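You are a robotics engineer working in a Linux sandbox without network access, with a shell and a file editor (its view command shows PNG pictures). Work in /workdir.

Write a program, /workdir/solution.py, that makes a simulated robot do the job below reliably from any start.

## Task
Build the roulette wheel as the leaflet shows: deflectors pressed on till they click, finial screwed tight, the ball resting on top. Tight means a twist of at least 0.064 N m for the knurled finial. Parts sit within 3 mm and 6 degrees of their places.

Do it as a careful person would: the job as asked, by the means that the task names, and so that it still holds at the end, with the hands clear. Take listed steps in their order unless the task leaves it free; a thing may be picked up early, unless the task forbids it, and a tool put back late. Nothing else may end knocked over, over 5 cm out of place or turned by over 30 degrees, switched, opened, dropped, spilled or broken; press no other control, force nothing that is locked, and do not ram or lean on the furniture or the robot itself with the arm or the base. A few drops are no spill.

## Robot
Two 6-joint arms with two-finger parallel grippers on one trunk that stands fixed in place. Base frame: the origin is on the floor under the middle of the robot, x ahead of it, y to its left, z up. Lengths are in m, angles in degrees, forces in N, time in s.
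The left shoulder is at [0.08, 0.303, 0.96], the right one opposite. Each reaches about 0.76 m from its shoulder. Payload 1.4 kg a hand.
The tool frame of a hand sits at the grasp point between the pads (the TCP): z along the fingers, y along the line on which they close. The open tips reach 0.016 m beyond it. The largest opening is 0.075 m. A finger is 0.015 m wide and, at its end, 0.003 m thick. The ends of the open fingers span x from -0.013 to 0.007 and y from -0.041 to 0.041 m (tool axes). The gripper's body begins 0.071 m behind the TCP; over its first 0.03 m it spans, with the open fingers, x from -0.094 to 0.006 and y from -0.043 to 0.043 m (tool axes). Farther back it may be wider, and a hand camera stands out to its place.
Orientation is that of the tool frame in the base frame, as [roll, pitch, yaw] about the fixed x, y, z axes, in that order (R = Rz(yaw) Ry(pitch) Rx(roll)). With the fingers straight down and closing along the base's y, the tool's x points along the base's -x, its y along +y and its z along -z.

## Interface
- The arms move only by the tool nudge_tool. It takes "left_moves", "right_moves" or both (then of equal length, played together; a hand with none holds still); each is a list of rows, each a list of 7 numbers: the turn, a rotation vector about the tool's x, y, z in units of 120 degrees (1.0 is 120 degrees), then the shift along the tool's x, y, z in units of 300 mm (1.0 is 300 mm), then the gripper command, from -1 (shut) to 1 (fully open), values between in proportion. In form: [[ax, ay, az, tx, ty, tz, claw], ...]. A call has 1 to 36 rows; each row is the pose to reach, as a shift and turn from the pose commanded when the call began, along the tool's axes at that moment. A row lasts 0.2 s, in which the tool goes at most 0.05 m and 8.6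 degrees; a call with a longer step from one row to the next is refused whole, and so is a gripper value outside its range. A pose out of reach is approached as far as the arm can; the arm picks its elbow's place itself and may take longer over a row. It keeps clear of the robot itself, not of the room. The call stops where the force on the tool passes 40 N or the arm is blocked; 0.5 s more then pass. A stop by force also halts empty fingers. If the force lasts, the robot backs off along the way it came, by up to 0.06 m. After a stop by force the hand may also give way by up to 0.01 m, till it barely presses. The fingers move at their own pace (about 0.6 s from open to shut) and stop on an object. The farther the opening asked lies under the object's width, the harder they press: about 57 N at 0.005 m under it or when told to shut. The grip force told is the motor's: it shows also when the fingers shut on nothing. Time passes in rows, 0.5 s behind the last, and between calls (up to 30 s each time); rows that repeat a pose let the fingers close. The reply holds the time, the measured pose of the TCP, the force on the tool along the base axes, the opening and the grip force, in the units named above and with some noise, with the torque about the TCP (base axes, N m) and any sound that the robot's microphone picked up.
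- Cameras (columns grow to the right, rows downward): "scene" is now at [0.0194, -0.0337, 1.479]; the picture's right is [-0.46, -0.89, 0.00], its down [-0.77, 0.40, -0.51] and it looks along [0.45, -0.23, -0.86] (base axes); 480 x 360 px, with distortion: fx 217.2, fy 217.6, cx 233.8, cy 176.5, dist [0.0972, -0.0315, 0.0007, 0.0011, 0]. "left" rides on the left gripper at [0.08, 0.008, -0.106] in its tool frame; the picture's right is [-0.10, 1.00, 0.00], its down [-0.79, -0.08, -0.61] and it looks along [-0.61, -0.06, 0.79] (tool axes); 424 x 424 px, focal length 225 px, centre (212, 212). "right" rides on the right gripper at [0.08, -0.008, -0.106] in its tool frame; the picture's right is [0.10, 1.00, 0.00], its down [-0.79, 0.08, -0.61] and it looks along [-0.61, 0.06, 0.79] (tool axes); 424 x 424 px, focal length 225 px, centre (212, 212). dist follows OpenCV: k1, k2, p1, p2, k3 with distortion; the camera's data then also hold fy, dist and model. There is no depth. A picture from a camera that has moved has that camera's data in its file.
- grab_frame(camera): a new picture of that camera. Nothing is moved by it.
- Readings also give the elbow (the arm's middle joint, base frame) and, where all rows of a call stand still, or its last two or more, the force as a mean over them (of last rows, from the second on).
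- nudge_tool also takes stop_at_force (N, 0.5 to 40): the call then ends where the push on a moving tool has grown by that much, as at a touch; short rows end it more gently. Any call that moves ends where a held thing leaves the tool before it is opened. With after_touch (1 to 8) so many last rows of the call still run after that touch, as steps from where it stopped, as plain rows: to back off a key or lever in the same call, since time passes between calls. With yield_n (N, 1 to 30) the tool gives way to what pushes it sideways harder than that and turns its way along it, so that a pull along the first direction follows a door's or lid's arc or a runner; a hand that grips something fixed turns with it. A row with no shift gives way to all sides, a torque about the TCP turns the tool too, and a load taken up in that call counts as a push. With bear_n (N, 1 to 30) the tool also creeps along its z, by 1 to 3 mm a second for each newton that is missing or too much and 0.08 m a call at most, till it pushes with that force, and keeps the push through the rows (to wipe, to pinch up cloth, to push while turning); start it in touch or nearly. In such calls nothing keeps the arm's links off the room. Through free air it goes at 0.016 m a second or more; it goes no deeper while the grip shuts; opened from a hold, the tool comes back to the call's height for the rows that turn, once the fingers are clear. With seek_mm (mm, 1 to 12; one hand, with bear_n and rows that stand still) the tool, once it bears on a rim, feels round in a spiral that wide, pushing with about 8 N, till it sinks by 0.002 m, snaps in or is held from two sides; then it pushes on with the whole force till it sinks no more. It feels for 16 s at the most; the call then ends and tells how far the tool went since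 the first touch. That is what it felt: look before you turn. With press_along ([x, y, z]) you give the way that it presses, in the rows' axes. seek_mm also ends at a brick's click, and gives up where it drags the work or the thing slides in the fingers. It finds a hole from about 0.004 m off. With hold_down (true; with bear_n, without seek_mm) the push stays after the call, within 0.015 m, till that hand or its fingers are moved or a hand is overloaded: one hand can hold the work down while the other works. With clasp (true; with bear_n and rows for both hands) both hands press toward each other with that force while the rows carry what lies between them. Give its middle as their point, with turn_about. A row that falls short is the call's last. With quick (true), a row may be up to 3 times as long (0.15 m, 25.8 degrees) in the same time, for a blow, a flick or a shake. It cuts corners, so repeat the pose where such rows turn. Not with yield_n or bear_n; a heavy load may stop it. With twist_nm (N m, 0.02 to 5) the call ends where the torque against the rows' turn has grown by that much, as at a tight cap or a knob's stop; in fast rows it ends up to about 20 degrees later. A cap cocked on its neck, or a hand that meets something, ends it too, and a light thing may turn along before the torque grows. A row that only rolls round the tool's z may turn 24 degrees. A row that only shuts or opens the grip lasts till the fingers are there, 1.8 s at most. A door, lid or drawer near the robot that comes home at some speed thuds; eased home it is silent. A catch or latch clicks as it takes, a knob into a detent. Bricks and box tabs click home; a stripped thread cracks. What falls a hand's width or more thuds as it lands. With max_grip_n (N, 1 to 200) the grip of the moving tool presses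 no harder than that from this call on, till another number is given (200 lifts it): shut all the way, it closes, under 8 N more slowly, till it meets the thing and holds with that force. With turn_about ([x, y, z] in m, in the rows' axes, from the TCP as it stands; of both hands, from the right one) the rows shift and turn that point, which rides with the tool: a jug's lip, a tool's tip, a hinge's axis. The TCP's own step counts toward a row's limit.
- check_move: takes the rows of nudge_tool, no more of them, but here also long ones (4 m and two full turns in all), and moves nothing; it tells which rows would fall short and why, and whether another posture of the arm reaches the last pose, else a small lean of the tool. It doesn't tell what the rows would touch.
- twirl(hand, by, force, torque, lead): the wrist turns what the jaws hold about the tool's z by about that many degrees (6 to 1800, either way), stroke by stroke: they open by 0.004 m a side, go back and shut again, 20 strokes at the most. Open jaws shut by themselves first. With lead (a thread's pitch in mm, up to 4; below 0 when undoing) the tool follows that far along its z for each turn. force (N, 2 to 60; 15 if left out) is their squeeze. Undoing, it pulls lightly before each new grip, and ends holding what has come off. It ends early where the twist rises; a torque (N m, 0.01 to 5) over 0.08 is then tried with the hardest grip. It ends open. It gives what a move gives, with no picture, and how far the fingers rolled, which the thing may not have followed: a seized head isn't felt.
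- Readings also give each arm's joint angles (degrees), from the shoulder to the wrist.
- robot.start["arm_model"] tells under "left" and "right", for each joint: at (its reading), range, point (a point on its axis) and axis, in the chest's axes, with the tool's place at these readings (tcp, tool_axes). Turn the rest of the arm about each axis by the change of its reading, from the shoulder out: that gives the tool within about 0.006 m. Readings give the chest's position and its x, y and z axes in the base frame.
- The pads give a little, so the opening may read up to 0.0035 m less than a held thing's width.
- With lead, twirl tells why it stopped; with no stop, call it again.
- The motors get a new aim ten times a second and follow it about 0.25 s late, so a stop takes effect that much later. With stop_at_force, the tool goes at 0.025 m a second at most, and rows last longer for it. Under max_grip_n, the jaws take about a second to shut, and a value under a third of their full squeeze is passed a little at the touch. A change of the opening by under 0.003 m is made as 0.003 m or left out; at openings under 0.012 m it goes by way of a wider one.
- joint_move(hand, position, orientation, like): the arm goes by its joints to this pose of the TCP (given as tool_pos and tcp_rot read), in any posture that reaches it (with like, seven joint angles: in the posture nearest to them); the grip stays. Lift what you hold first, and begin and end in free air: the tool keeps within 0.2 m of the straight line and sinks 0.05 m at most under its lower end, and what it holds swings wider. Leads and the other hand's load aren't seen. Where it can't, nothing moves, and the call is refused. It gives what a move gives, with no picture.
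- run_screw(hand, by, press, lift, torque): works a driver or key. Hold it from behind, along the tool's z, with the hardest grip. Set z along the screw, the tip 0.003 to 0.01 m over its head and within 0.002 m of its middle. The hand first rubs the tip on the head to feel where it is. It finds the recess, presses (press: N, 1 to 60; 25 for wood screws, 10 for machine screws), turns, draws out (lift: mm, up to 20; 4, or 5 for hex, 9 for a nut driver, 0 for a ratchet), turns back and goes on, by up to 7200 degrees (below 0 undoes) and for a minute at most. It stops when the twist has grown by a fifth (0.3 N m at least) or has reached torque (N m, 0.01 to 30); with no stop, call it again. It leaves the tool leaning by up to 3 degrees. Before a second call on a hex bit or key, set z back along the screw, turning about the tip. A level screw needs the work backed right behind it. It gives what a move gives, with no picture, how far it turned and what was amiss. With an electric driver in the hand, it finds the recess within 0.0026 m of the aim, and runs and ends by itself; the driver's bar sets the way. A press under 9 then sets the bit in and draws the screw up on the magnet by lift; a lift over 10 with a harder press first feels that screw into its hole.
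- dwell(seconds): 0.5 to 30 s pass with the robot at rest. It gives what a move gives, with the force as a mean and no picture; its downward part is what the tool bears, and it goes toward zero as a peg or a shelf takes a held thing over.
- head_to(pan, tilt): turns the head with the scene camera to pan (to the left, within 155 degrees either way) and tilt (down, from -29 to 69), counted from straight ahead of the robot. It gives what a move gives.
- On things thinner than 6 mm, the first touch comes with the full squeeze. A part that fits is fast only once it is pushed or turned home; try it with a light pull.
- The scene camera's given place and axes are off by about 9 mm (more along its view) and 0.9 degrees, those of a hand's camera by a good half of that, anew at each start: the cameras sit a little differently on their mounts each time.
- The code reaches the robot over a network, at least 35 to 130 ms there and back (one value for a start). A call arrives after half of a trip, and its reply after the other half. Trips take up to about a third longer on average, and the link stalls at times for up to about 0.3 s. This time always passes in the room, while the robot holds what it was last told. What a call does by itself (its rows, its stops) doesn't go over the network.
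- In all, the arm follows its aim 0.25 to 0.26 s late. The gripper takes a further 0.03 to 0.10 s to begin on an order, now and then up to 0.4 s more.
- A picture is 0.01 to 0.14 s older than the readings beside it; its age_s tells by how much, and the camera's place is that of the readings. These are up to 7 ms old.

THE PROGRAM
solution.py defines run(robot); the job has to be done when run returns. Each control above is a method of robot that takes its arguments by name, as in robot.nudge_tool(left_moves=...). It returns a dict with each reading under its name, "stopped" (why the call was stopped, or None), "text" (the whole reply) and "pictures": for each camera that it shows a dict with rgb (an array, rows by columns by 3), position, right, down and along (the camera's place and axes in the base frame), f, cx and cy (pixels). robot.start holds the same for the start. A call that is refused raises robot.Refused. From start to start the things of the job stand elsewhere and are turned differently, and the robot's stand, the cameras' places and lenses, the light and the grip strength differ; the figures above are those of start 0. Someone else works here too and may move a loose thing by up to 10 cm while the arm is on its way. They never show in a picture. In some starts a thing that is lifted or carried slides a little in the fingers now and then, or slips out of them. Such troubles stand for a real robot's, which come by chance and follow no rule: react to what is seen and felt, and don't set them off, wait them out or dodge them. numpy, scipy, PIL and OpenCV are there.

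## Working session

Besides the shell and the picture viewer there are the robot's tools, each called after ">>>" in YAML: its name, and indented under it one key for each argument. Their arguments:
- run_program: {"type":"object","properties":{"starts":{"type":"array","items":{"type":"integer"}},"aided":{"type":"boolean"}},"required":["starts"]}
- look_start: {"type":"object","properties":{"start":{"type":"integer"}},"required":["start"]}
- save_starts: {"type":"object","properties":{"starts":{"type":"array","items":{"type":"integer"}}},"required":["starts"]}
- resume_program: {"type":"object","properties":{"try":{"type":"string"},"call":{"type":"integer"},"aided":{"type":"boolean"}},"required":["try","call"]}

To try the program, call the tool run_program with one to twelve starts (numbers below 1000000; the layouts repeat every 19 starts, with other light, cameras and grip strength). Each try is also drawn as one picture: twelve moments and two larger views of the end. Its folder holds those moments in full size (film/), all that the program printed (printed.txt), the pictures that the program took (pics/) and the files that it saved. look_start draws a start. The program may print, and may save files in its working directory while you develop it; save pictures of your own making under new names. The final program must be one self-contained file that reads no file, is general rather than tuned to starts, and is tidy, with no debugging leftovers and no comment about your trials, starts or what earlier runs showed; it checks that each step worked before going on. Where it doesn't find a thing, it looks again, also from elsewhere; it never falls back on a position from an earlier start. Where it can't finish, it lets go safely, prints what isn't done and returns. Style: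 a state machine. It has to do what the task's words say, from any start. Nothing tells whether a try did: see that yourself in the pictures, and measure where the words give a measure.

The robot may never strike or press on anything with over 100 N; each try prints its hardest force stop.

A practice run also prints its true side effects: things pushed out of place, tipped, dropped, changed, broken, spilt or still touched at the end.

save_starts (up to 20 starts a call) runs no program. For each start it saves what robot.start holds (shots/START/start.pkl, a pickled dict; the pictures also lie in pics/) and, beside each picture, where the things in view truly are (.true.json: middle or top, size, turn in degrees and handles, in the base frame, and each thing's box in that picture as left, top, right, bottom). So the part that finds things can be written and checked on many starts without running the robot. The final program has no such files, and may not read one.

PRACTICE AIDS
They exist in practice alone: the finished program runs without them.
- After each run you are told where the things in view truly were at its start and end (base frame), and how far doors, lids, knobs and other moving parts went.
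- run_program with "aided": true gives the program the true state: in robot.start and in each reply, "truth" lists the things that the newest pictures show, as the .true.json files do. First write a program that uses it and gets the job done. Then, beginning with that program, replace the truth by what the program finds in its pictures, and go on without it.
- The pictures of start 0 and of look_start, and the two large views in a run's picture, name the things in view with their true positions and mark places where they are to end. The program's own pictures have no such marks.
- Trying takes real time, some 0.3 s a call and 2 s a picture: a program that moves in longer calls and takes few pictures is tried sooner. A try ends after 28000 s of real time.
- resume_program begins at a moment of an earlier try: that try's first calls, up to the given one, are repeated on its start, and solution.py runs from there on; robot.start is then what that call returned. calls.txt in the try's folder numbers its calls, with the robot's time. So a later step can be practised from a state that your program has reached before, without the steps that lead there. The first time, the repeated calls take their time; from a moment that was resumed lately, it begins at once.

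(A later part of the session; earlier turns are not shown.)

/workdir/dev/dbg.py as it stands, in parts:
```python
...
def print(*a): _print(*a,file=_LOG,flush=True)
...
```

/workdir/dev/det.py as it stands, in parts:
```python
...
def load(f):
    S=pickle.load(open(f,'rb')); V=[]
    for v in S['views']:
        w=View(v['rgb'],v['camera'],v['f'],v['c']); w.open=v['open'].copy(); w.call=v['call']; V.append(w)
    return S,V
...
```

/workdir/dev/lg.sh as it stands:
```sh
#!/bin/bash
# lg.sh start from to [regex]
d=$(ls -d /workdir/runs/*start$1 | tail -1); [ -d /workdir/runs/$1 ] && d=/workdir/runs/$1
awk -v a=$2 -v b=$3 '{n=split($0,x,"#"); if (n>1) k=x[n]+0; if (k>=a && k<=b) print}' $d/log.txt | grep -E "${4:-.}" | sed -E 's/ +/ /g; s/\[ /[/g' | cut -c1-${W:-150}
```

```bash
cd /workdir && cat > dev/th.py <<'E'
"""th.py rundir name from to: truth of a thing per call"""
import sys,pickle,glob,numpy as np
np.set_printoptions(linewidth=200,suppress=True,precision=1)
d=sys.argv[1]
d=f'/workdir/runs/{d}' if '_' in d else sorted(glob.glob(f'/workdir/runs/*start{d}'))[-1]
s,log,marks=pickle.load(open(d+'/log.pkl','rb'))
last=None
for k,(n,kw,r,_) in enumerate(log,1):
    if int(sys.argv[3])<=k<=int(sys.argv[4]):
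        T=r.get('truth') or []
        b=[t for t in T if 'bowl' in t['name']]
        for t in T:
            if sys.argv[2] in t['name']:
                line=(t['centre'],t['yaw'],t['tilt'],b and (b[0]['centre'],b[0]['yaw'],b[0]['tilt']))
                if line!=last: print(k,n,*line,r.get('right_force'),r.get('right_ft_torque'))
                last=line
E
python3 dev/th.py 0 bearing 336 386; python3 dev/th.py 8 bearing 376 410;  python3 dev/th.py 1 bearing 280 360 | head -30
```

```text
336 nudge_tool [0.435, -0.388, 0.917] -62.0 1 ([0.434, -0.383, 0.797], -90.0, 0) [1.0, -0.5, 0.3] [-0.01, -0.04, -0.03]
337 nudge_tool [0.433, -0.385, 0.89] -61.0 1 ([0.434, -0.383, 0.797], -90.0, 0) [1.0, 0.4, 1.1] [0.03, 0.03, 0.03]
339 nudge_tool [0.434, -0.383, 0.878] -61.0 1 ([0.434, -0.383, 0.797], -90.0, 0) [0.9, -0.3, 0.1] [0.02, 0.02, 0.01]
341 nudge_tool [0.435, -0.382, 0.867] -61.0 1 ([0.434, -0.383, 0.797], -90.0, 0) [2.2, -0.2, 0.2] [0.0, 0.07, 0.01]
342 nudge_tool [0.434, -0.383, 0.866] -61.0 1 ([0.434, -0.383, 0.797], -90.0, 0) [-0.6, 1.0, 0.5] [0.01, 0.04, 0.0]
343 nudge_tool [0.431, -0.384, 0.857] -61.0 1 ([0.434, -0.383, 0.797], -90.0, 0) [-0.5, 0.2, -0.8] [0.03, 0.02, 0.02]
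346 nudge_tool [0.433, -0.384, 0.856] -61.0 1 ([0.434, -0.383, 0.797], -90.0, 0) [1.0, 0.4, -0.5] [0.02, 0.03, -0.02]
347 nudge_tool [0.433, -0.384, 0.857] -61.0 1 ([0.434, -0.383, 0.797], -90.0, 0) [0.5, -0.4, -0.4] [0.0, 0.02, 0.01]
348 nudge_tool [0.433, -0.382, 0.857] -61.0 0 ([0.434, -0.383, 0.797], -90.0, 0) [-1.1, 0.6, -0.2] [-0.05, 0.01, -0.03]
349 nudge_tool [0.433, -0.382, 0.858] -61.0 0 ([0.434, -0.383, 0.797], -90.0, 0) [-0.3, -0.1, -0.2] [-0.02, -0.03, 0.0]
350 nudge_tool [0.434, -0.382, 0.858] -61.0 0 ([0.434, -0.383, 0.797], -90.0, 0) [-0.5, -0.5, 0.4] [0.05, -0.02, -0.01]
351 nudge_tool [0.433, -0.383, 0.849] -61.0 1 ([0.434, -0.383, 0.797], -90.0, 0) [-0.4, -0.2, 1.5] [0.0, 0.03, -0.01]
352 nudge_tool [0.433, -0.383, 0.848] -61.0 0 ([0.434, -0.383, 0.797], -90.0, 0) [1.3, 0.8, 7.2] [0.03, 0.04, 0.05]
353 nudge_tool [0.433, -0.383, 0.848] -61.0 1 ([0.434, -0.383, 0.797], -90.0, 0) [-2.8, 0.1, 5.3] [0.03, 0.03, -0.01]
354 nudge_tool [0.433, -0.383, 0.848] -61.0 0 ([0.434, -0.383, 0.797], -90.0, 0) [-2.0, 0.1, -4.1] [-0.01, 0.02, -0.03]
355 nudge_tool [0.434, -0.383, 0.848] -61.0 1 ([0.434, -0.383, 0.797], -90.0, 0) [-2.3, 1.4, 3.2] [-0.04, 0.02, 0.0]
356 nudge_tool [0.434, -0.383, 0.848] -61.0 2 ([0.434, -0.383, 0.797], -90.0, 0) [-1.3, 0.9, 3.5] [0.0, -0.01, -0.01]
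358 nudge_tool [0.433, -0.383, 0.848] -61.0 2 ([0.434, -0.383, 0.797], -90.0, 0) [0.3, -0.4, 5.9] [0.05, 0.03, 0.01]
359 nudge_tool [0.433, -0.383, 0.847] -61.0 3 ([0.434, -0.383, 0.797], -90.0, 0) [-2.2, 0.2, 5.0] [0.0, -0.05, -0.01]
360 nudge_tool [0.433, -0.383, 0.847] -61.0 2 ([0.434, -0.383, 0.797], -90.0, 0) [-1.8, -0.1, -4.1] [0.0, 0.01, 0.01]
361 nudge_tool [0.434, -0.383, 0.847] -61.0 2 ([0.434, -0.383, 0.797], -90.0, 0) [-2.7, 0.3, 4.4] [-0.01, -0.01, -0.02]
367 nudge_tool [0.434, -0.383, 0.847] -61.0 3 ([0.434, -0.383, 0.797], -90.0, 0) [-1.7, 0.3, 3.5] [-0.03, 0.0, 0.01]
370 nudge_tool [0.434, -0.383, 0.846] -61.0 4 ([0.434, -0.383, 0.797], -90.0, 0) [-0.3, -1.3, 5.3] [0.08, 0.02, 0.0]
371 nudge_tool [0.434, -0.383, 0.846] -61.0 5 ([0.434, -0.383, 0.797], -90.0, 0) [-0.6, -0.4, 4.3] [0.0, -0.03, 0.01]
372 nudge_tool [0.434, -0.383, 0.846] -61.0 4 ([0.434, -0.383, 0.797], -90.0, 0) [-2.5, 0.8, -3.1] [0.01, -0.06, 0.01]
373 nudge_tool [0.434, -0.383, 0.846] -61.0 1 ([0.434, -0.383, 0.797], -90.0, 0) [-3.4, 0.4, 4.7] [0.02, -0.08, 0.0]
374 nudge_tool [0.434, -0.383, 0.846] -61.0 0 ([0.434, -0.383, 0.797], -90.0, 0) [0.0, 0.0, 5.1] [-0.01, 0.0, 0.0]
376 nudge_tool [0.431, -0.382, 0.87] -61.0 2 ([0.43, -0.382, 0.821], -90.0, 1) [-1.4, -0.1, -10.3] [-0.03, -0.04, 0.01]
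377 nudge_tool [0.432, -0.382, 0.872] -61.0 2 ([0.431, -0.382, 0.823], -90.0, 1) [-1.4, 1.3, -11.0] [-0.02, 0.01, -0.01]
379 nudge_tool [0.431, -0.382, 0.888] -61.0 2 ([0.43, -0.382, 0.839], -90.0, 1) [0.2, -0.7, -11.8] [-0.04, -0.02, -0.02]
381 nudge_tool [0.431, -0.382, 0.916] -61.0 2 ([0.43, -0.382, 0.867], -90.0, 0) [2.1, -0.6, -11.2] [0.01, -0.02, 0.02]
382 nudge_tool [0.525, -0.236, 0.851] -36.0 5 ([0.522, -0.236, 0.802], -85.0, 3) [-3.5, -5.4, 2.5] [-0.07, -0.01, -0.05]
383 nudge_tool [0.525, -0.236, 0.849] -35.0 5 ([0.522, -0.236, 0.802], -85.0, 3) [-5.2, -7.2, 19.3] [0.09, 0.1, -0.05]
384 nudge_tool [0.523, -0.227, 0.784] -33.0 4 ([0.524, -0.227, 0.802], -87.0, 3) [-0.6, 0.1, 0.0] [0.03, 0.03, -0.04]
385 nudge_tool [0.523, -0.227, 0.783] -32.0 4 ([0.524, -0.227, 0.801], -87.0, 3) [-3.4, -10.3, 25.7] [-0.12, 0.42, -0.05]
386 nudge_tool [0.529, -0.181, 0.818] -30.0 5 ([0.529, -0.182, 0.832], -90.0, 4) [4.5, 0.7, -10.1] [0.01, -0.01, 0.0]
376 nudge_tool [0.425, -0.33, 0.876] -151.0 0 ([0.425, -0.33, 0.797], -90.0, 0) [1.0, 0.0, 0.7] [0.0, 0.04, 0.0]
378 nudge_tool [0.424, -0.33, 0.865] -151.0 0 ([0.425, -0.33, 0.797], -90.0, 0) [0.7, 0.4, 0.0] [-0.02, 0.04, 0.02]
379 nudge_tool [0.425, -0.33, 0.866] -151.0 0 ([0.425, -0.33, 0.797], -90.0, 0) [1.1, -0.3, -1.0] [-0.01, 0.02, -0.03]
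380 nudge_tool [0.425, -0.33, 0.867] -151.0 1 ([0.425, -0.33, 0.797], -90.0, 0) [-1.8, 0.4, -1.1] [0.02, 0.04, 0.05]
381 nudge_tool [0.427, -0.33, 0.867] -151.0 1 ([0.425, -0.33, 0.797], -90.0, 0) [-1.0, -0.1, -0.9] [-0.01, 0.01, 0.0]
382 nudge_tool [0.426, -0.33, 0.867] -151.0 1 ([0.425, -0.33, 0.797], -90.0, 0) [-0.2, -0.7, 0.3] [-0.02, -0.01, -0.05]
383 nudge_tool [0.423, -0.33, 0.858] -151.0 1 ([0.425, -0.33, 0.797], -90.0, 0) [-1.1, -0.3, -0.3] [0.03, 0.01, -0.01]
386 nudge_tool [0.424, -0.331, 0.857] -151.0 1 ([0.425, -0.33, 0.797], -90.0, 0) [3.4, 0.4, -0.6] [0.04, -0.01, -0.04]
387 nudge_tool [0.424, -0.33, 0.857] -151.0 1 ([0.425, -0.33, 0.797], -90.0, 0) [0.3, 0.1, -0.7] [-0.01, 0.05, -0.02]
388 nudge_tool [0.425, -0.33, 0.85] -151.0 1 ([0.425, -0.33, 0.797], -90.0, 0) [-0.8, -0.2, 2.6] [0.02, -0.02, 0.01]
390 nudge_tool [0.425, -0.33, 0.848] -151.0 0 ([0.425, -0.33, 0.797], -90.0, 0) [-0.5, 1.5, 4.3] [-0.05, 0.0, -0.02]
392 nudge_tool [0.425, -0.33, 0.848] -151.0 1 ([0.425, -0.33, 0.797], -90.0, 0) [-2.2, 1.0, 4.0] [-0.03, -0.01, -0.01]
393 nudge_tool [0.425, -0.33, 0.848] -151.0 2 ([0.425, -0.33, 0.797], -90.0, 0) [-1.0, 0.1, 3.9] [-0.02, 0.01, 0.02]
395 nudge_tool [0.425, -0.33, 0.847] -151.0 3 ([0.425, -0.33, 0.797], -90.0, 0) [2.1, -0.8, 5.2] [0.08, 0.02, 0.05]
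398 nudge_tool [0.425, -0.33, 0.847] -151.0 2 ([0.425, -0.33, 0.797], -90.0, 0) [-2.5, 1.0, 4.2] [-0.02, -0.01, 0.01]
399 nudge_tool [0.425, -0.33, 0.845] -151.0 2 ([0.425, -0.33, 0.797], -90.0, 0) [-0.7, 0.9, 2.2] [-0.01, 0.02, -0.02]
403 nudge_tool [0.425, -0.33, 0.844] -151.0 2 ([0.425, -0.33, 0.797], -90.0, 0) [0.2, -1.2, 7.0] [0.0, -0.05, 0.0]
406 nudge_tool [0.425, -0.33, 0.844] -151.0 3 ([0.425, -0.33, 0.797], -90.0, 0) [-1.3, 1.0, 4.1] [-0.02, -0.07, -0.02]
407 nudge_tool [0.425, -0.33, 0.844] -151.0 4 ([0.425, -0.33, 0.797], -90.0, 0) [0.1, -0.4, 3.8] [-0.01, 0.03, -0.01]
410 nudge_tool [0.425, -0.33, 0.844] -151.0 5 ([0.425, -0.33, 0.797], -90.0, 0) [-1.8, 0.1, 3.8] [0.02, -0.05, 0.01]
280 nudge_tool [0.295, -0.694, 0.74] 114.0 0 ([0.393, -0.383, 0.797], -93.0, 0) [0.6, 0.7, 0.5] [0.01, 0.03, -0.02]
304 nudge_tool [0.295, -0.693, 0.741] 119.0 0 ([0.393, -0.383, 0.797], -93.0, 0) [-0.3, 0.0, 0.0] [0.01, -0.01, 0.02]
305 nudge_tool [0.296, -0.694, 0.779] 119.0 0 ([0.393, -0.383, 0.797], -93.0, 0) [0.1, -0.3, -0.1] [0.01, 0.03, 0.0]
306 nudge_tool [0.296, -0.694, 0.806] 119.0 0 ([0.393, -0.383, 0.797], -93.0, 0) [-0.9, -0.1, -1.1] [-0.04, 0.01, -0.02]
307 nudge_tool [0.392, -0.387, 0.919] -124.0 1 ([0.393, -0.383, 0.797], -93.0, 0) [2.6, 0.0, 0.4] [0.0, 0.03, 0.0]
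308 nudge_tool [0.393, -0.386, 0.894] -124.0 1 ([0.393, -0.383, 0.797], -93.0, 0) [-0.4, -0.8, 0.0] [0.02, 0.03, -0.05]
310 nudge_tool [0.392, -0.383, 0.875] -123.0 1 ([0.393, -0.383, 0.797], -93.0, 0) [0.9, -0.6, 0.3] [-0.03, 0.07, -0.01]
311 nudge_tool [0.393, -0.383, 0.875] -123.0 0 ([0.393, -0.383, 0.797], -93.0, 0) [-1.6, 0.8, -0.2] [-0.01, 0.04, -0.01]
313 nudge_tool [0.395, -0.383, 0.869] -123.0 1 ([0.393, -0.383, 0.797], -93.0, 0) [0.5, 0.1, 0.7] [-0.01, 0.04, 0.02]
314 nudge_tool [0.394, -0.383, 0.867] -123.0 1 ([0.393, -0.383, 0.797], -93.0, 0) [0.2, -0.4, 0.1] [0.0, 0.03, -0.02]
315 nudge_tool [0.391, -0.382, 0.857] -123.0 1 ([0.393, -0.383, 0.797], -93.0, 0) [1.8, -0.4, -0.5] [0.05, 0.0, -0.02]
318 nudge_tool [0.393, -0.383, 0.858] -123.0 1 ([0.393, -0.383, 0.797], -93.0, 0) [3.4, -1.3, 0.5] [0.03, 0.02, -0.03]
320 nudge_tool [0.393, -0.382, 0.857] -123.0 0 ([0.393, -0.383, 0.797], -93.0, 0) [-0.8, -0.1, 0.0] [0.05, 0.01, 0.02]
321 nudge_tool [0.393, -0.385, 0.857] -123.0 1 ([0.393, -0.383, 0.797], -93.0, 0) [-2.5, 0.5, -1.7] [-0.01, -0.01, -0.01]
322 nudge_tool [0.393, -0.384, 0.858] -123.0 0 ([0.393, -0.383, 0.797], -93.0, 0) [0.9, -0.7, -0.3] [-0.03, -0.03, 0.01]
323 nudge_tool [0.393, -0.383, 0.849] -124.0 0 ([0.393, -0.383, 0.797], -93.0, 0) [0.2, -0.7, 2.1] [-0.01, -0.01, -0.02]
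325 nudge_tool [0.393, -0.383, 0.846] -123.0 1 ([0.393, -0.383, 0.797], -93.0, 0) [-0.4, 0.3, 4.4] [0.02, 0.0, -0.01]
326 nudge_tool [0.393, -0.383, 0.846] -124.0 0 ([0.393, -0.383, 0.797], -93.0, 0) [-1.6, -0.1, -5.9] [-0.01, 0.03, 0.02]
327 nudge_tool [0.393, -0.383, 0.846] -124.0 1 ([0.393, -0.383, 0.797], -93.0, 0) [-2.2, 0.7, 4.4] [-0.01, -0.07, 0.01]
328 nudge_tool [0.393, -0.383, 0.846] -124.0 2 ([0.393, -0.383, 0.797], -93.0, 0) [-1.5, 1.1, 3.9] [0.02, -0.03, 0.01]
330 nudge_tool [0.393, -0.383, 0.845] -124.0 2 ([0.393, -0.383, 0.797], -93.0, 0) [0.0, 0.0, 7.0] [0.05, -0.06, -0.02]
336 nudge_tool [0.393, -0.383, 0.841] -124.0 2 ([0.393, -0.383, 0.797], -93.0, 0) [-1.7, 0.3, 4.7] [0.03, -0.04, 0.0]
337 nudge_tool [0.393, -0.383, 0.841] -124.0 3 ([0.393, -0.383, 0.797], -93.0, 0) [-1.3, 0.3, 4.1] [0.0, -0.01, 0.02]
339 nudge_tool [0.393, -0.383, 0.841] -124.0 2 ([0.393, -0.383, 0.797], -93.0, 0) [-0.7, 0.1, 4.5] [-0.02, -0.03, 0.06]
341 nudge_tool [0.393, -0.383, 0.841] -124.0 4 ([0.393, -0.383, 0.797], -93.0, 0) [-1.5, 0.9, 4.8] [-0.02, -0.01, -0.03]
345 nudge_tool [0.393, -0.383, 0.84] -124.0 5 ([0.393, -0.383, 0.797], -93.0, 0) [-0.9, 1.5, 4.6] [-0.02, -0.02, 0.0]
346 nudge_tool [0.393, -0.383, 0.84] -124.0 4 ([0.393, -0.383, 0.797], -93.0, 0) [-0.5, 1.2, -5.0] [-0.03, 0.02, -0.03]
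347 nudge_tool [0.393, -0.383, 0.84] -124.0 0 ([0.393, -0.383, 0.797], -93.0, 0) [-2.4, -0.4, 5.4] [-0.05, -0.03, 0.0]
348 nudge_tool [0.393, -0.383, 0.84] -125.0 0 ([0.393, -0.383, 0.797], -93.0, 0) [-0.2, -0.9, 5.2] [0.04, 0.02, 0.01]
349 nudge_tool [0.393, -0.383, 0.84] -124.0 0 ([0.393, -0.383, 0.797], -93.0, 0) [-3.8, 0.9, -3.3] [0.04, -0.07, 0.03]
```

```bash
cd /workdir && python3 dev/th.py 036_start0 bearing 318 400 | head -40; python3 dev/th.py 036_start11 bearing 350 365; python3 dev/th.py 036_start14 bearing 330 350;  python3 dev/th.py 036_start15 bearing 268 285; python3 dev/th.py 036_start5 bearing 359 380
```

```text
318 nudge_tool [0.434, -0.384, 0.918] -63.0 0 ([0.434, -0.383, 0.797], -90.0, 0) [2.1, 0.1, 0.8] [0.02, 0.04, -0.04]
319 nudge_tool [0.435, -0.385, 0.893] -62.0 1 ([0.434, -0.383, 0.797], -90.0, 0) [0.5, 0.2, 0.6] [0.0, 0.03, 0.02]
321 nudge_tool [0.434, -0.384, 0.876] -62.0 1 ([0.434, -0.383, 0.797], -90.0, 0) [0.6, -0.8, -0.6] [-0.04, 0.0, -0.04]
323 nudge_tool [0.435, -0.383, 0.867] -62.0 2 ([0.434, -0.383, 0.797], -90.0, 0) [0.9, -0.1, 0.5] [-0.03, -0.02, 0.03]
324 nudge_tool [0.432, -0.382, 0.856] -62.0 1 ([0.434, -0.383, 0.797], -90.0, 0) [-4.2, 1.4, 0.1] [0.02, -0.04, 0.0]
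326 nudge_tool [0.434, -0.383, 0.844] -62.0 2 ([0.434, -0.383, 0.797], -90.0, 0) [1.7, -0.8, 4.4] [0.02, 0.01, -0.05]
327 nudge_tool [0.434, -0.383, 0.843] -61.0 2 ([0.434, -0.383, 0.797], -90.0, 0) [-1.7, -0.1, 3.2] [-0.01, 0.01, 0.02]
328 nudge_tool [0.434, -0.383, 0.842] -62.0 2 ([0.434, -0.383, 0.797], -90.0, 0) [-1.9, 1.1, 8.8] [0.01, 0.01, 0.0]
329 nudge_tool [0.434, -0.383, 0.841] -62.0 2 ([0.434, -0.383, 0.797], -90.0, 0) [-1.6, 0.5, 8.8] [0.02, 0.04, -0.01]
332 nudge_tool [0.434, -0.383, 0.841] -61.0 2 ([0.434, -0.383, 0.797], -90.0, 0) [1.4, -0.7, 1.6] [0.04, 0.03, -0.03]
350 grab_frame [0.376, -0.334, 0.894] -9.0 1 ([0.375, -0.33, 0.797], -90.0, 0) None None
351 nudge_tool [0.375, -0.331, 0.875] -9.0 1 ([0.375, -0.33, 0.797], -90.0, 0) [0.2, 1.1, 0.5] [0.0, 0.01, 0.0]
353 nudge_tool [0.376, -0.33, 0.867] -9.0 2 ([0.375, -0.33, 0.797], -90.0, 0) [1.4, 0.1, 0.0] [0.01, 0.03, 0.0]
354 nudge_tool [0.373, -0.329, 0.856] -9.0 0 ([0.375, -0.33, 0.797], -90.0, 0) [-0.3, 0.5, -0.4] [-0.01, -0.02, -0.01]
356 nudge_tool [0.375, -0.33, 0.837] -9.0 1 ([0.375, -0.33, 0.797], -90.0, 0) [0.5, 0.8, 0.4] [-0.03, 0.04, 0.02]
357 nudge_tool [0.375, -0.33, 0.817] -9.0 1 ([0.375, -0.33, 0.797], -90.0, 0) [-0.4, 0.1, -0.1] [-0.01, -0.01, 0.0]
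358 nudge_tool [0.375, -0.33, 0.798] -9.0 1 ([0.375, -0.33, 0.797], -90.0, 0) [0.0, 0.3, 0.5] [0.02, 0.01, 0.05]
359 nudge_tool [0.375, -0.33, 0.781] -9.0 1 ([0.375, -0.33, 0.797], -90.0, 0) [-0.4, 0.4, 2.3] [-0.03, 0.02, -0.03]
361 nudge_tool [0.375, -0.33, 0.76] -9.0 0 ([0.375, -0.33, 0.797], -90.0, 0) [0.8, -0.8, 1.2] [-0.01, 0.04, 0.0]
330 nudge_tool [0.429, -0.33, 0.875] 13.0 1 ([0.429, -0.33, 0.797], -89.0, 0) [2.4, -1.0, 0.6] [0.03, 0.01, 0.01]
332 nudge_tool [0.43, -0.329, 0.865] 13.0 1 ([0.429, -0.33, 0.797], -89.0, 0) [-1.3, 0.2, 0.0] [-0.01, -0.02, -0.03]
333 nudge_tool [0.431, -0.329, 0.867] 13.0 1 ([0.429, -0.33, 0.797], -89.0, 0) [-3.7, 1.1, -0.7] [-0.03, -0.02, -0.01]
334 nudge_tool [0.432, -0.329, 0.867] 13.0 2 ([0.429, -0.33, 0.797], -89.0, 0) [3.8, -0.4, 0.6] [-0.01, 0.06, 0.02]
335 nudge_tool [0.429, -0.329, 0.866] 13.0 1 ([0.429, -0.33, 0.797], -89.0, 0) [-1.7, -0.3, -0.9] [0.03, -0.03, 0.0]
336 nudge_tool [0.431, -0.331, 0.867] 13.0 2 ([0.429, -0.33, 0.797], -89.0, 0) [0.0, 0.2, -0.1] [-0.01, -0.02, 0.0]
337 nudge_tool [0.431, -0.329, 0.867] 13.0 2 ([0.429, -0.33, 0.797], -89.0, 0) [-1.0, 0.1, -1.3] [0.02, -0.04, -0.03]
338 nudge_tool [0.429, -0.329, 0.859] 13.0 0 ([0.429, -0.33, 0.797], -89.0, 0) [0.2, 1.0, 0.4] [-0.03, 0.0, -0.01]
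340 nudge_tool [0.429, -0.33, 0.838] 13.0 1 ([0.429, -0.33, 0.797], -89.0, 0) [-0.6, -0.5, -0.6] [-0.01, 0.02, 0.03]
341 nudge_tool [0.429, -0.33, 0.819] 13.0 1 ([0.429, -0.33, 0.797], -89.0, 0) [-0.2, 0.1, 0.3] [0.04, 0.05, 0.02]
342 nudge_tool [0.429, -0.33, 0.799] 13.0 1 ([0.429, -0.33, 0.797], -89.0, 0) [-0.2, 0.2, -0.7] [0.0, 0.03, -0.02]
343 nudge_tool [0.429, -0.33, 0.781] 13.0 1 ([0.429, -0.33, 0.797], -89.0, 0) [-0.9, -0.9, 2.2] [0.03, -0.05, 0.0]
345 nudge_tool [0.429, -0.33, 0.76] 13.0 0 ([0.429, -0.33, 0.797], -89.0, 0) [-1.4, 0.2, 0.0] [-0.01, 0.03, 0.02]
268 nudge_tool [0.378, -0.383, 0.892] -41.0 1 ([0.375, -0.38, 0.797], -90.0, 0) [0.3, -0.1, 1.7] [0.0, 0.02, 0.02]
270 nudge_tool [0.376, -0.38, 0.876] -41.0 1 ([0.375, -0.38, 0.797], -90.0, 0) [-0.1, -1.4, 0.1] [-0.01, 0.02, 0.02]
272 nudge_tool [0.376, -0.38, 0.866] -40.0 1 ([0.375, -0.38, 0.797], -90.0, 0) [2.6, -1.2, 1.0] [0.0, 0.07, -0.04]
273 nudge_tool [0.373, -0.379, 0.855] -40.0 1 ([0.375, -0.38, 0.797], -90.0, 0) [-1.1, 1.3, -0.6] [-0.01, -0.02, 0.04]
275 nudge_tool [0.375, -0.38, 0.835] -40.0 1 ([0.375, -0.38, 0.797], -90.0, 0) [-0.2, -0.1, 0.5] [-0.02, 0.04, -0.01]
276 nudge_tool [0.375, -0.38, 0.815] -41.0 1 ([0.375, -0.38, 0.797], -90.0, 0) [0.3, -0.7, 0.7] [0.0, 0.02, 0.0]
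277 nudge_tool [0.375, -0.38, 0.795] -41.0 1 ([0.375, -0.38, 0.797], -90.0, 0) [0.9, -0.1, -0.4] [0.04, 0.03, 0.01]
278 nudge_tool [0.375, -0.38, 0.782] -41.0 1 ([0.375, -0.38, 0.797], -90.0, 0) [0.8, 0.3, 2.2] [-0.01, 0.06, 0.01]
280 nudge_tool [0.375, -0.38, 0.76] -41.0 0 ([0.375, -0.38, 0.797], -90.0, 0) [-1.3, 1.0, 0.8] [-0.04, -0.06, -0.02]
359 nudge_tool [0.373, -0.338, 0.876] 106.0 0 ([0.373, -0.337, 0.797], -87.0, 0) [2.2, -0.2, 0.7] [-0.02, -0.02, 0.04]
361 nudge_tool [0.374, -0.337, 0.869] 106.0 1 ([0.373, -0.337, 0.797], -87.0, 0) [1.0, -0.3, -0.2] [-0.05, 0.04, 0.05]
362 nudge_tool [0.374, -0.336, 0.867] 106.0 1 ([0.373, -0.337, 0.797], -87.0, 0) [1.7, -0.3, 0.5] [-0.01, 0.04, -0.01]
364 nudge_tool [0.375, -0.337, 0.867] 106.0 1 ([0.373, -0.337, 0.797], -87.0, 0) [-0.4, -0.1, -0.2] [0.02, -0.01, -0.01]
365 nudge_tool [0.374, -0.337, 0.867] 106.0 1 ([0.373, -0.337, 0.797], -87.0, 0) [-1.0, 0.2, -1.0] [0.04, 0.01, -0.04]
366 nudge_tool [0.37, -0.337, 0.859] 106.0 1 ([0.373, -0.337, 0.797], -87.0, 0) [0.2, 0.8, -0.5] [-0.02, 0.02, -0.01]
368 nudge_tool [0.372, -0.337, 0.841] 106.0 1 ([0.373, -0.337, 0.797], -87.0, 0) [-0.2, -0.6, -0.6] [-0.04, 0.04, -0.02]
369 nudge_tool [0.372, -0.337, 0.825] 106.0 1 ([0.373, -0.337, 0.797], -87.0, 0) [-0.5, 0.7, -0.3] [-0.03, 0.03, 0.0]
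370 nudge_tool [0.372, -0.337, 0.81] 106.0 1 ([0.373, -0.337, 0.797], -87.0, 0) [-0.3, -0.8, -0.4] [-0.01, -0.02, 0.03]
371 nudge_tool [0.372, -0.337, 0.807] 105.0 1 ([0.373, -0.337, 0.797], -87.0, 0) [1.2, -0.5, -0.7] [-0.01, 0.01, 0.0]
372 nudge_tool [0.372, -0.337, 0.792] 106.0 1 ([0.373, -0.337, 0.797], -87.0, 0) [-0.5, -0.2, 0.3] [-0.02, -0.01, 0.01]
373 nudge_tool [0.372, -0.337, 0.791] 106.0 1 ([0.373, -0.337, 0.797], -87.0, 0) [0.3, -0.7, -0.1] [-0.03, 0.01, -0.05]
374 nudge_tool [0.373, -0.337, 0.786] 106.0 1 ([0.373, -0.337, 0.797], -87.0, 0) [0.1, -0.1, 0.0] [-0.03, 0.02, -0.02]
375 nudge_tool [0.372, -0.337, 0.784] 106.0 1 ([0.373, -0.337, 0.797], -87.0, 0) [0.8, -0.7, 0.4] [-0.01, -0.02, -0.02]
376 nudge_tool [0.373, -0.337, 0.786] 106.0 1 ([0.373, -0.337, 0.797], -87.0, 0) [0.8, 0.0, -2.0] [0.01, -0.01, 0.01]
377 nudge_tool [0.373, -0.337, 0.76] 113.0 0 ([0.373, -0.337, 0.797], -87.0, 0) [-0.2, 0.7, -0.3] [0.04, 0.0, -0.01]
```

```bash
cd /workdir && ls runs/037_start0 runs/037_start0/pics | head -30; cat shots/0/*.true.json 2>/dev/null | head -5; ls shots | head -30
```

```text
runs/037_start0:
calls.txt
film
film.png
log.pkl
log.txt
pics
printed.txt
solution.py

runs/037_start0/pics:
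000_left.json
000_left.png
000_right.json
000_right.png
000_scene.json
000_scene.png
007_scene.json
007_scene.png
009_right.json
009_right.png
012_right.json
012_right.png
014_right.json
014_right.png
017_right.json
017_right.png
020_right.json
020_right.png
023_right.json
0
1
10
11
12
13
14
15
16
17
18
2
3
4
5
6
7
8
9
```

```bash
cd /workdir && sed -n 348,353p runs/037_start0/calls.txt | cut -c1-200; cat > dev/xb.py <<'E'
import numpy as np
from scipy.spatial.transform import Rotation
np.set_printoptions(linewidth=200,suppress=True,precision=2)
class X:
    def __init__(s,robot,side='right',name='bearing',claw=-1): s.r=robot; s.side=side; s.name=name; s.rep=robot.start; s.claw=claw
    def R(s): return Rotation.from_euler('xyz',s.rep[s.side+'_tcp_rot'],degrees=True).as_matrix()
    def go(s,d=(0,0,0),turn=(0,0,0),n=2,tag='',**kw):
        R=s.R(); v=np.array(d)*1e-3@R; w=np.array(turn)@R
        rows=[[*(w*(k+1)/n/120),*(v*(k+1)/n/0.3),s.claw] for k in range(n)]
        s.rep=s.r.nudge_tool(**{s.side+'_moves':rows},**kw); s.show(tag or str(d))
    def show(s,tag):
        t=[(x['centre'],x['yaw'],x['tilt']) for x in s.rep.get('truth') or [] if s.name in x['name']]
        b=[(x['centre'][2]) for x in s.rep.get('truth') or [] if 'bowl' in x['name']]
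        print(tag,t,b,s.rep[s.side+'_tool_pos'][2],s.rep[s.side+'_force'],s.rep['stopped'] and s.rep['stopped'][:30],s.rep.get('heard') or '')
E
cat dev/xb.py > solution.py; cat >> solution.py <<'E'
def run(robot):
    x=X(robot); x.claw=2*0.036/0.075-1
    x.go(n=3,tag='open'); x.go(n=5,tag='wait')
E
```

```text
348 533.8 s nudge_tool
349 534.6 s nudge_tool
350 535.4 s nudge_tool
351 542.1 s nudge_tool
352 542.9 s nudge_tool
353 549.5 s nudge_tool
```

>>> resume_program:
  try: "037_start0"
  call: 350
  aided: true

```text
start 0: the program ran to its end; ended at 539 s after 2 calls; force stops 0; side effects: none; picture: runs/038_start0/film.png
truly, at the start (base frame, m): roulette bowl middle [0.434, -0.383, 0.797], turned -90.0 degrees; white spacer middle [0.35, -0.636, 0.741], turned 166.0 degrees; ball bearing middle [0.315, -0.682, 0.74], turned -172.0 degrees; numbered wheel middle [0.505, -0.65, 0.752], turned -94.0 degrees; wooden cone middle [0.319, -0.162, 0.749], turned -94.0 degrees; brass turret middle [0.41, -0.05, 0.747], turned 104.0 degrees; cross handle middle [0.44, -0.15, 0.74], turned 177.0 degrees; red collar middle [0.562, -0.026, 0.738], turned -53.0 degrees; roulette ball middle [0.35, -0.57, 0.753], turned -119.0 degrees; knurled finial middle [0.581, -0.119, 0.747], turned -111.0 degrees; diamond deflector middle [0.468, -0.038, 0.74], turned 63.0 degrees; diamond deflector middle [0.504, 0.044, 0.74], turned 151.0 degrees; ball stand middle [0.35, -0.57, 0.741], turned -119.0 degrees; brown chip carrier middle [0.556, 0.67, 0.87], turned -60.0 degrees
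truly, at the end (base frame, m): roulette bowl middle [0.434, -0.383, 0.797], turned -90.0 degrees; white spacer middle [0.434, -0.383, 0.749], turned -155.0 degrees; ball bearing middle [0.434, -0.382, 0.849], turned -60.0 degrees; numbered wheel middle [0.505, -0.65, 0.752], turned -94.0 degrees; wooden cone middle [0.319, -0.162, 0.749], turned -94.0 degrees; brass turret middle [0.41, -0.05, 0.747], turned 104.0 degrees; cross handle middle [0.44, -0.15, 0.74], turned 177.0 degrees; red collar middle [0.562, -0.026, 0.738], turned -53.0 degrees; knurled finial middle [0.581, -0.119, 0.747], turned -111.0 degrees; diamond deflector middle [0.435, -0.487, 0.79], turned -89.0 degrees; diamond deflector middle [0.538, -0.382, 0.79], turned 90.0 degrees; diamond deflector middle [0.33, -0.384, 0.79], turned 90.0 degrees; diamond deflector middle [0.433, -0.279, 0.79], turned -89.0 degrees; ball stand middle [0.35, -0.57, 0.741], turned -119.0 degrees; roulette leaflet middle [0.755, -0.378, 0.868], turned -103.0 degrees
open [([0.434, -0.382, 0.849], -60.0, 11)] [0.797] 0.8742 [-0.1, -0.9, -0.6] None 
wait [([0.434, -0.382, 0.849], -60.0, 11)] [0.797] 0.8741 [-0.4, 0.0, -0.9] None
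```

```bash
cd /workdir && cat dev/xb.py > solution.py; cat >> solution.py <<'E'
def run(robot):
    x=X(robot)
    for k in range(6): x.go(turn=(0,0,3),tag='turn')
    for k in range(3): x.go((0,0,-8))
    for k in range(12): x.go((0,0,-3),turn=(0,0,3),tag='turn+down')
E
```

```text
(no output)
```

>>> resume_program:
  try: "037_start0"
  call: 352
  aided: true

```text
start 0: the program ran to its end; ended at 564 s after 21 calls; force stops 0; side effects: rw bearing is still touched; rw bowl is still touched; picture: runs/039_start0/film.png
truly, at the start (base frame, m): roulette bowl middle [0.434, -0.383, 0.797], turned -90.0 degrees; white spacer middle [0.35, -0.636, 0.741], turned 166.0 degrees; ball bearing middle [0.315, -0.682, 0.74], turned -172.0 degrees; numbered wheel middle [0.505, -0.65, 0.752], turned -94.0 degrees; wooden cone middle [0.319, -0.162, 0.749], turned -94.0 degrees; brass turret middle [0.41, -0.05, 0.747], turned 104.0 degrees; cross handle middle [0.44, -0.15, 0.74], turned 177.0 degrees; red collar middle [0.562, -0.026, 0.738], turned -53.0 degrees; roulette ball middle [0.35, -0.57, 0.753], turned -119.0 degrees; knurled finial middle [0.581, -0.119, 0.747], turned -111.0 degrees; diamond deflector middle [0.468, -0.038, 0.74], turned 63.0 degrees; diamond deflector middle [0.504, 0.044, 0.74], turned 151.0 degrees; ball stand middle [0.35, -0.57, 0.741], turned -119.0 degrees; brown chip carrier middle [0.556, 0.67, 0.87], turned -60.0 degrees
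truly, at the end (base frame, m): roulette bowl middle [0.434, -0.383, 0.797], turned -90.0 degrees; white spacer middle [0.434, -0.383, 0.749], turned -155.0 degrees; ball bearing middle [0.434, -0.383, 0.779], turned -8.0 degrees; numbered wheel middle [0.505, -0.65, 0.752], turned -94.0 degrees; wooden cone middle [0.319, -0.162, 0.749], turned -94.0 degrees; brass turret middle [0.41, -0.05, 0.747], turned 104.0 degrees; cross handle middle [0.44, -0.15, 0.74], turned 177.0 degrees; red collar middle [0.562, -0.026, 0.738], turned -53.0 degrees; knurled finial middle [0.581, -0.119, 0.747], turned -111.0 degrees; diamond deflector middle [0.435, -0.487, 0.79], turned -89.0 degrees; diamond deflector middle [0.33, -0.384, 0.79], turned 90.0 degrees; diamond deflector middle [0.433, -0.279, 0.79], turned -89.0 degrees; roulette leaflet middle [0.755, -0.378, 0.868], turned -103.0 degrees; price card middle [0.578, 0.625, 0.96], turned -62.0 degrees
turn [([0.433, -0.383, 0.848], -59.0, 0)] [0.797] 0.8631 [0.5, -1.1, 5.1] None 
turn [([0.434, -0.383, 0.848], -56.0, 1)] [0.797] 0.8629 [0.7, 0.0, 5.4] None 
turn [([0.433, -0.383, 0.836], -53.0, 1)] [0.797] 0.8519 [-1.1, 1.1, -1.1] None 
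turn [([0.433, -0.383, 0.836], -50.0, 1)] [0.797] 0.8516 [0.6, 0.9, -0.3] None 
turn [([0.433, -0.383, 0.835], -47.0, 1)] [0.797] 0.8511 [-0.8, 0.2, -0.7] None 
turn [([0.434, -0.383, 0.835], -44.0, 1)] [0.797] 0.8511 [-1.0, 0.0, 0.1] None 
(0, 0, -8) [([0.433, -0.383, 0.829], -44.0, 1)] [0.797] 0.8451 [-1.1, -0.3, -0.3] None 
(0, 0, -8) [([0.434, -0.383, 0.821], -44.0, 1)] [0.797] 0.8365 [-2.0, -0.1, 1.3] None 
(0, 0, -8) [([0.433, -0.383, 0.813], -44.0, 1)] [0.797] 0.8284 [0.2, -0.5, -0.3] None 
turn+down [([0.433, -0.383, 0.808], -41.0, 1)] [0.797] 0.8241 [1.0, -0.5, 0.4] None 
turn+down [([0.434, -0.383, 0.806], -38.0, 1)] [0.797] 0.8217 [0.6, -0.8, 0.4] None 
turn+down [([0.434, -0.383, 0.804], -35.0, 1)] [0.797] 0.8197 [2.9, -1.0, -0.5] None 
turn+down [([0.434, -0.383, 0.801], -32.0, 1)] [0.797] 0.8168 [0.6, 0.8, 0.7] None 
turn+down [([0.434, -0.383, 0.801], -30.0, 1)] [0.797] 0.8166 [0.3, 0.8, 2.0] None 
turn+down [([0.434, -0.383, 0.8], -26.0, 2)] [0.797] 0.8157 [-2.4, -0.1, 3.5] None 
turn+down [([0.433, -0.383, 0.791], -23.0, 1)] [0.797] 0.8068 [3.5, -1.0, -0.7] None 
turn+down [([0.434, -0.383, 0.787], -20.0, 2)] [0.797] 0.8036 [3.3, -0.3, 0.1] None 
turn+down [([0.434, -0.383, 0.784], -17.0, 2)] [0.797] 0.8002 [3.7, 0.3, -1.4] None 
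turn+down [([0.434, -0.383, 0.783], -14.0, 2)] [0.797] 0.7986 [1.4, -0.2, 1.6] None 
turn+down [([0.433, -0.383, 0.779], -11.0, 2)] [0.797] 0.7953 [3.4, 0.2, -0.4] None 
turn+down [([0.434, -0.383, 0.779], -8.0, 2)] [0.797] 0.7943 [0.0, -0.1, 1.9] None
```

```bash
cd /workdir && W=150 dev/lg.sh 15 225 400 'aligned|lower|dab|rests|STATE|height|carry|HEARD|STOP|gripped|FIT' | head -70; python3 dev/th.py 15 deflector 255 300 | awk '$3>"[0.47" && $3<"[0.51"' | head -40
```

```text
aligned 18.00 [0.67 0.41 -0.42 0.11 0.02 0.17] #230
dab 0 [-0.27 -0.61 3.6 ] [0. 0. 0.] [1. -0.1 0.6] #235
rests [-0.41 0.79 6. ] #235
 HEARD snap call 236
lower 0.00 [-0.28 0.39 -0.79] [0.3 -0.4 9.7] snap None #236
STATE VERIFY 11 394.50 cpu 55 #239
height deflector 0.57 -1.00 #240
STATE CHOOSE 10 394.50 cpu 56 #240
carry deflector 2.42 right 17.00 seat [-0. -0.1 0.05] #240
STATE PICK 10 394.50 cpu 56 #240
gripped 11.40 56.40 [-1.12 0.08 -1.86 0.06 0.17 -0.09] #252
STATE FIT 10 410.00 cpu 57 #253
aligned 18.00 [-0.89 0.18 -0. 0.01 0.1 0.02] #259
dab 0 [1.28 -1.8 5.85] [0. 0. 0.] [-1.8 1.5 10.8] #265
rests [1.26 -1.63 6. ] #265
lower 11.00 [1.89 -2.19 11.12] [0.2 0. -1. ] None #266
dab 1 [-0.51 0.71 1.75] [0. 0. 0.] [-1.4 1.2 6.5] #272
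rests [-0.51 0.71 1.75] #272
lower 0.00 [-0.88 0.73 0.67] [1.6 -1.2 7.8] None #273
lower 0.00 [-2.37 1.19 -0.45] [0.3 -1.6 11.5] None #274
lower 0.00 [-5.68 1.46 -1.92] [0.3 -1.5 19. ] None #275
lower 11.00 [-0.62 0.57 8.17] [4.6 0.2 -8.1] None #276
dab 2 [-0.91 0.54 1.25] [0. 0. 0.] [-1.7 1.2 -0.7] #285
rests [-0.91 0.54 1.25] #285
lower 0.00 [-1.9 0.59 1.06] [1.4 0. 3.9] None #286
lower 0.00 [-3.23 0.56 0.08] [-0.3 -0.2 8.8] None #287
lower 0.00 [-5.17 0.24 -0.53] [1.9 0. 15.1] None #288
lower 11.00 [0.69 -1.5 11.37] [2.3 1.1 -7.7] None #289
dab 3 [-1.15 -0.17 1.5 ] [0. 0. 0.] [-4. 0.8 -1.9] #298
rests [-1.15 -0.17 1.5 ] #298
lower 0.00 [-2.2 -1.29 1.34] [0.3 0.8 4.3] None #299
lower 0.00 [-2.76 -0.27 0.45] [-0.4 -1. 9.1] None #300
lower 0.00 [-4.34 0.02 -0.29] [-0.3 -0.6 17.4] None #301
lower 11.00 [1.46 -1.94 12.09] [1.8 0. -8. ] None #302
dab 4 [-0.93 -0.32 1.65] [0. 0. 0.] [-2.8 0.1 -0.9] #311
rests [-0.93 -0.32 1.65] #311
lower 0.00 [-1.93 -0.87 1.47] [-0.9 -0.3 7.2] None #312
lower 0.00 [-2.92 -1.42 1.01] [-2.1 0.4 11.3] None #313
lower 0.00 [-3.92 -1.13 0.13] [-1.2 -2.1 17.7] None #314
lower 11.00 [1.16 -2.03 10.8 ] [0.6 1. -6.7] None #315
dab 5 [-0.79 0.48 1.88] [-0.02 1.5 0. ] [-4.3 -0.5 1.2] #324
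rests [-0.79 0.48 1.88] #324
lower 0.00 [-1.57 0.38 1.7 ] [-1.8 -0.9 4.7] None #325
lower 0.00 [-2.48 0.51 0.68] [-2.9 -2. 10.3] None #326
lower 0.00 [-3.94 -0.08 -0.01] [-2.5 -1.3 18.1] None #327
lower 11.00 [1.33 -0.23 10.89] [-0.5 0.9 -6.1] None #328
dab 6 [-0.73 -1.28 1.88] [0.03 -1.5 0. ] [-3.6 0.7 2.4] #337
rests [-0.73 -1.28 1.88] #337
lower 0.00 [-1.58 -1.79 1.81] [-1.5 -0.6 5.9] None #338
lower 0.00 [-2.24 -1.55 0.82] [-2.8 0.7 11.2] None #339
lower 0.00 [-3.2 -1.77 0.22] [-0.9 0.2 18.6] None #340
lower 11.00 [2.06 -2.48 11.22] [1.2 0.7 -6.7] None #341
dab 7 [-0.23 -0.1 1.77] [1.5 0.04 0.01] [-4.2 0.4 3.1] #350
rests [-0.23 -0.1 1.77] #350
lower 0.00 [-0.88 -0.47 1.87] [-2.5 -0.5 5.3] None #351
lower 0.00 [-1.69 -0.31 0.89] [-2.6 -1.1 9.9] None #352
lower 0.00 [-2.95 -0.78 0.32] [-1.3 -1.5 16.6] None #353
lower 11.00 [2.85 -0.15 10.77] [-2.7 0.3 -6.2] None #354
dab 8 [-0.36 -0.39 2.04] [-1.5 0. -0.03] [-5.5 2.1 1.8] #363
rests [-0.36 -0.39 2.04] #363
lower 0.00 [-1.26 -0.13 1.89] [-0.9 0.9 6.3] None #364
lower 0.00 [-1.72 -0.14 1.06] [-1.6 -0.3 13.1] None #365
lower 0.00 [-2.91 -0.68 0.44] [-1.5 2.7 20. ] None #366
lower 11.00 [2.13 -1.76 10.52] [-0.6 2. -5.7] None #367
dab 9 [0.15 1.9 2.38] [-0.02 3. 0. ] [-4.5 -0.5 0.5] #376
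rests [0.15 1.9 2.38] #376
lower 0.00 [-0.77 2.27 2.12] [-3.2 -0.9 5.6] None #377
lower 0.00 [-1.68 1.85 1.48] [-2.7 -0.5 12.6] None #378
lower 0.00 [-2.48 1.38 0.66] [-3.4 -2.9 19.1] None #379
lower 11.00 [2.82 1.85 10.78] [-2.8 0.1 -5.1] None #380
256 grab_frame [0.479, -0.38, 0.79] -90.0 0 ([0.375, -0.38, 0.797], -90.0, 0) None None
257 nudge_tool [0.479, -0.38, 0.79] -90.0 0 ([0.375, -0.38, 0.797], -90.0, 0) [0.8, 0.8, 0.4] [-0.01, 0.01, -0.01]
258 nudge_tool [0.479, -0.38, 0.79] -90.0 0 ([0.375, -0.38, 0.797], -90.0, 0) [0.0, -0.5, 0.7] [0.01, 0.01, 0.04]
259 nudge_tool [0.479, -0.38, 0.79] -90.0 0 ([0.375, -0.38, 0.797], -90.0, 0) [1.2, 0.9, 0.1] [-0.05, 0.04, -0.05]
```

```bash
cd /workdir && python3 dev/th.py 15 deflector 259 290 | awk '{gsub(/\[|,/,"",$4)} $4<-0.46 && $4>-0.5' | cut -c1-170 | head -40; sed -n 1,3p /dev/null; python3 - <<'E'
import pickle
s,log,m=pickle.load(open('/workdir/runs/037_start15/log.pkl','rb'))
for k in range(262,278):
    n,kw,r,_=log[k-1]
    if n!='grab_frame': print(k,r.get('heard'),r['text'][:330].replace('\n',' | '))
E
```

```text
262 None clock: 422.2 | left_tool_pos: [0.1757, 0.4652, 1.0705] | left_tcp_rot: [-179.8, 20.2, -124.8] | left_force: [0.5, -0.4, 0.1] | left_ft_torque: [0.0, -0.02, -0.01] | left_gripper_width: 0.0369 | left_gripper_force: 0.2 | left_joint angles: [-55.2, -19.9, 0.0, 99.6, 80.2, 89.8, 0.0] | left_elbow: [0.0199, 0.242, 1.2081] | right_tool_pos: [0.2691, -
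263 None clock: 423.0 | left_tool_pos: [0.1757, 0.4652, 1.0705] | left_tcp_rot: [-179.8, 20.2, -124.8] | left_force: [0.8, -0.1, 0.1] | left_ft_torque: [0.0, 0.02, -0.02] | left_gripper_width: 0.0369 | left_gripper_force: 0.1 | left_joint angles: [-55.2, -19.9, 0.0, 99.6, 80.2, 89.8, 0.0] | left_elbow: [0.0199, 0.242, 1.2081] | right_tool_pos: [0.2702, -0
264 None clock: 424.8 | left_tool_pos: [0.1757, 0.4652, 1.0705] | left_tcp_rot: [-179.8, 20.2, -124.8] | left_force: [0.0, 0.5, -0.3] | left_ft_torque: [-0.01, -0.02, 0.01] | left_gripper_width: 0.0369 | left_gripper_force: 0.1 | left_joint angles: [-55.2, -19.9, 0.0, 99.6, 80.2, 89.8, 0.0] | left_elbow: [0.0199, 0.242, 1.2081] | right_tool_pos: [0.2688, 
266 None clock: 426.6 | left_tool_pos: [0.1757, 0.4652, 1.0705] | left_tcp_rot: [-179.8, 20.2, -124.8] | left_force: [0.1, 0.1, -0.6] | left_ft_torque: [-0.01, 0.0, -0.02] | left_gripper_width: 0.0369 | left_gripper_force: 0.1 | left_joint angles: [-55.2, -19.9, 0.0, 99.6, 80.2, 89.8, 0.0] | left_elbow: [0.0199, 0.242, 1.2081] | right_tool_pos: [0.2697, -
267 None clock: 427.4 | left_tool_pos: [0.1757, 0.4651, 1.0705] | left_tcp_rot: [-179.8, 20.2, -124.8] | left_force: [0.8, -0.5, -0.1] | left_ft_torque: [0.03, 0.0, -0.02] | left_gripper_width: 0.0369 | left_gripper_force: 0.0 | left_joint angles: [-55.2, -19.9, 0.0, 99.6, 80.2, 89.8, 0.0] | left_elbow: [0.0199, 0.242, 1.2081] | right_tool_pos: [0.2704, -
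268 None clock: 428.2 | left_tool_pos: [0.1757, 0.4651, 1.0705] | left_tcp_rot: [-179.8, 20.2, -124.8] | left_force: [0.6, 0.2, -0.3] | left_ft_torque: [0.01, -0.01, 0.04] | left_gripper_width: 0.0369 | left_gripper_force: 0.1 | left_joint angles: [-55.2, -19.9, 0.0, 99.6, 80.2, 89.8, 0.0] | left_elbow: [0.0199, 0.242, 1.2081] | right_tool_pos: [0.2683, -
269 None clock: 429.0 | left_tool_pos: [0.1757, 0.4651, 1.0705] | left_tcp_rot: [-179.8, 20.2, -124.8] | left_force: [-0.6, -0.1, -0.1] | left_ft_torque: [0.01, 0.03, 0.03] | left_gripper_width: 0.0369 | left_gripper_force: 0.0 | left_joint angles: [-55.2, -19.9, 0.0, 99.6, 80.2, 89.8, 0.0] | left_elbow: [0.0199, 0.242, 1.2081] | right_tool_pos: [0.2699, 
270 None clock: 429.8 | left_tool_pos: [0.1757, 0.4651, 1.0705] | left_tcp_rot: [-179.8, 20.2, -124.8] | left_force: [0.5, 0.1, 0.3] | left_ft_torque: [0.01, -0.01, -0.03] | left_gripper_width: 0.0369 | left_gripper_force: 0.1 | left_joint angles: [-55.2, -19.9, 0.0, 99.6, 80.2, 89.8, 0.0] | left_elbow: [0.0199, 0.242, 1.2081] | right_tool_pos: [0.2705, -
271 None clock: 431.6 | left_tool_pos: [0.1757, 0.4651, 1.0705] | left_tcp_rot: [-179.8, 20.2, -124.8] | left_force: [1.0, -0.3, -0.4] | left_ft_torque: [0.02, -0.03, 0.02] | left_gripper_width: 0.0369 | left_gripper_force: 0.0 | left_joint angles: [-55.2, -19.9, 0.0, 99.6, 80.2, 89.8, 0.0] | left_elbow: [0.0199, 0.242, 1.2081] | right_tool_pos: [0.2677, 
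273 None clock: 433.4 | left_tool_pos: [0.1757, 0.4651, 1.0705] | left_tcp_rot: [-179.8, 20.2, -124.8] | left_force: [0.4, -0.5, -0.5] | left_ft_torque: [-0.02, 0.01, 0.01] | left_gripper_width: 0.0369 | left_gripper_force: 0.1 | left_joint angles: [-55.2, -19.9, 0.0, 99.6, 80.2, 89.8, 0.0] | left_elbow: [0.0199, 0.242, 1.2081] | right_tool_pos: [0.2671, 
274 None clock: 435.0 | left_tool_pos: [0.1757, 0.4651, 1.0705] | left_tcp_rot: [-179.8, 20.2, -124.8] | left_force: [1.2, -0.6, 0.0] | left_ft_torque: [0.03, 0.01, 0.03] | left_gripper_width: 0.0369 | left_gripper_force: 0.0 | left_joint angles: [-55.2, -19.9, 0.0, 99.6, 80.2, 89.8, 0.0] | left_elbow: [0.0199, 0.242, 1.2081] | right_tool_pos: [0.2655, -0
275 None clock: 436.6 | left_tool_pos: [0.1757, 0.4651, 1.0705] | left_tcp_rot: [-179.8, 20.2, -124.8] | left_force: [0.2, -0.5, -0.1] | left_ft_torque: [-0.05, 0.0, 0.01] | left_gripper_width: 0.0369 | left_gripper_force: 0.1 | left_joint angles: [-55.2, -19.9, 0.0, 99.6, 80.2, 89.8, 0.0] | left_elbow: [0.0199, 0.242, 1.2081] | right_tool_pos: [0.2625, -
276 None clock: 438.9 | left_tool_pos: [0.1757, 0.4651, 1.0705] | left_tcp_rot: [-179.8, 20.2, -124.8] | left_force: [0.1, 0.1, 0.4] | left_ft_torque: [0.02, 0.01, 0.04] | left_gripper_width: 0.0369 | left_gripper_force: 0.1 | left_joint angles: [-55.2, -19.9, 0.0, 99.6, 80.2, 89.8, 0.0] | left_elbow: [0.0199, 0.242, 1.2081] | right_tool_pos: [0.2671, -0.
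277 None clock: 439.9 | left_tool_pos: [0.1757, 0.4651, 1.0705] | left_tcp_rot: [-179.8, 20.2, -124.8] | left_force: [-0.3, -0.4, 0.1] | left_ft_torque: [0.02, -0.04, -0.03] | left_gripper_width: 0.0369 | left_gripper_force: 0.0 | left_joint angles: [-55.2, -19.9, 0.0, 99.6, 80.2, 89.8, 0.0] | left_elbow: [0.0199, 0.242, 1.2081] | right_tool_pos: [0.268, 
```

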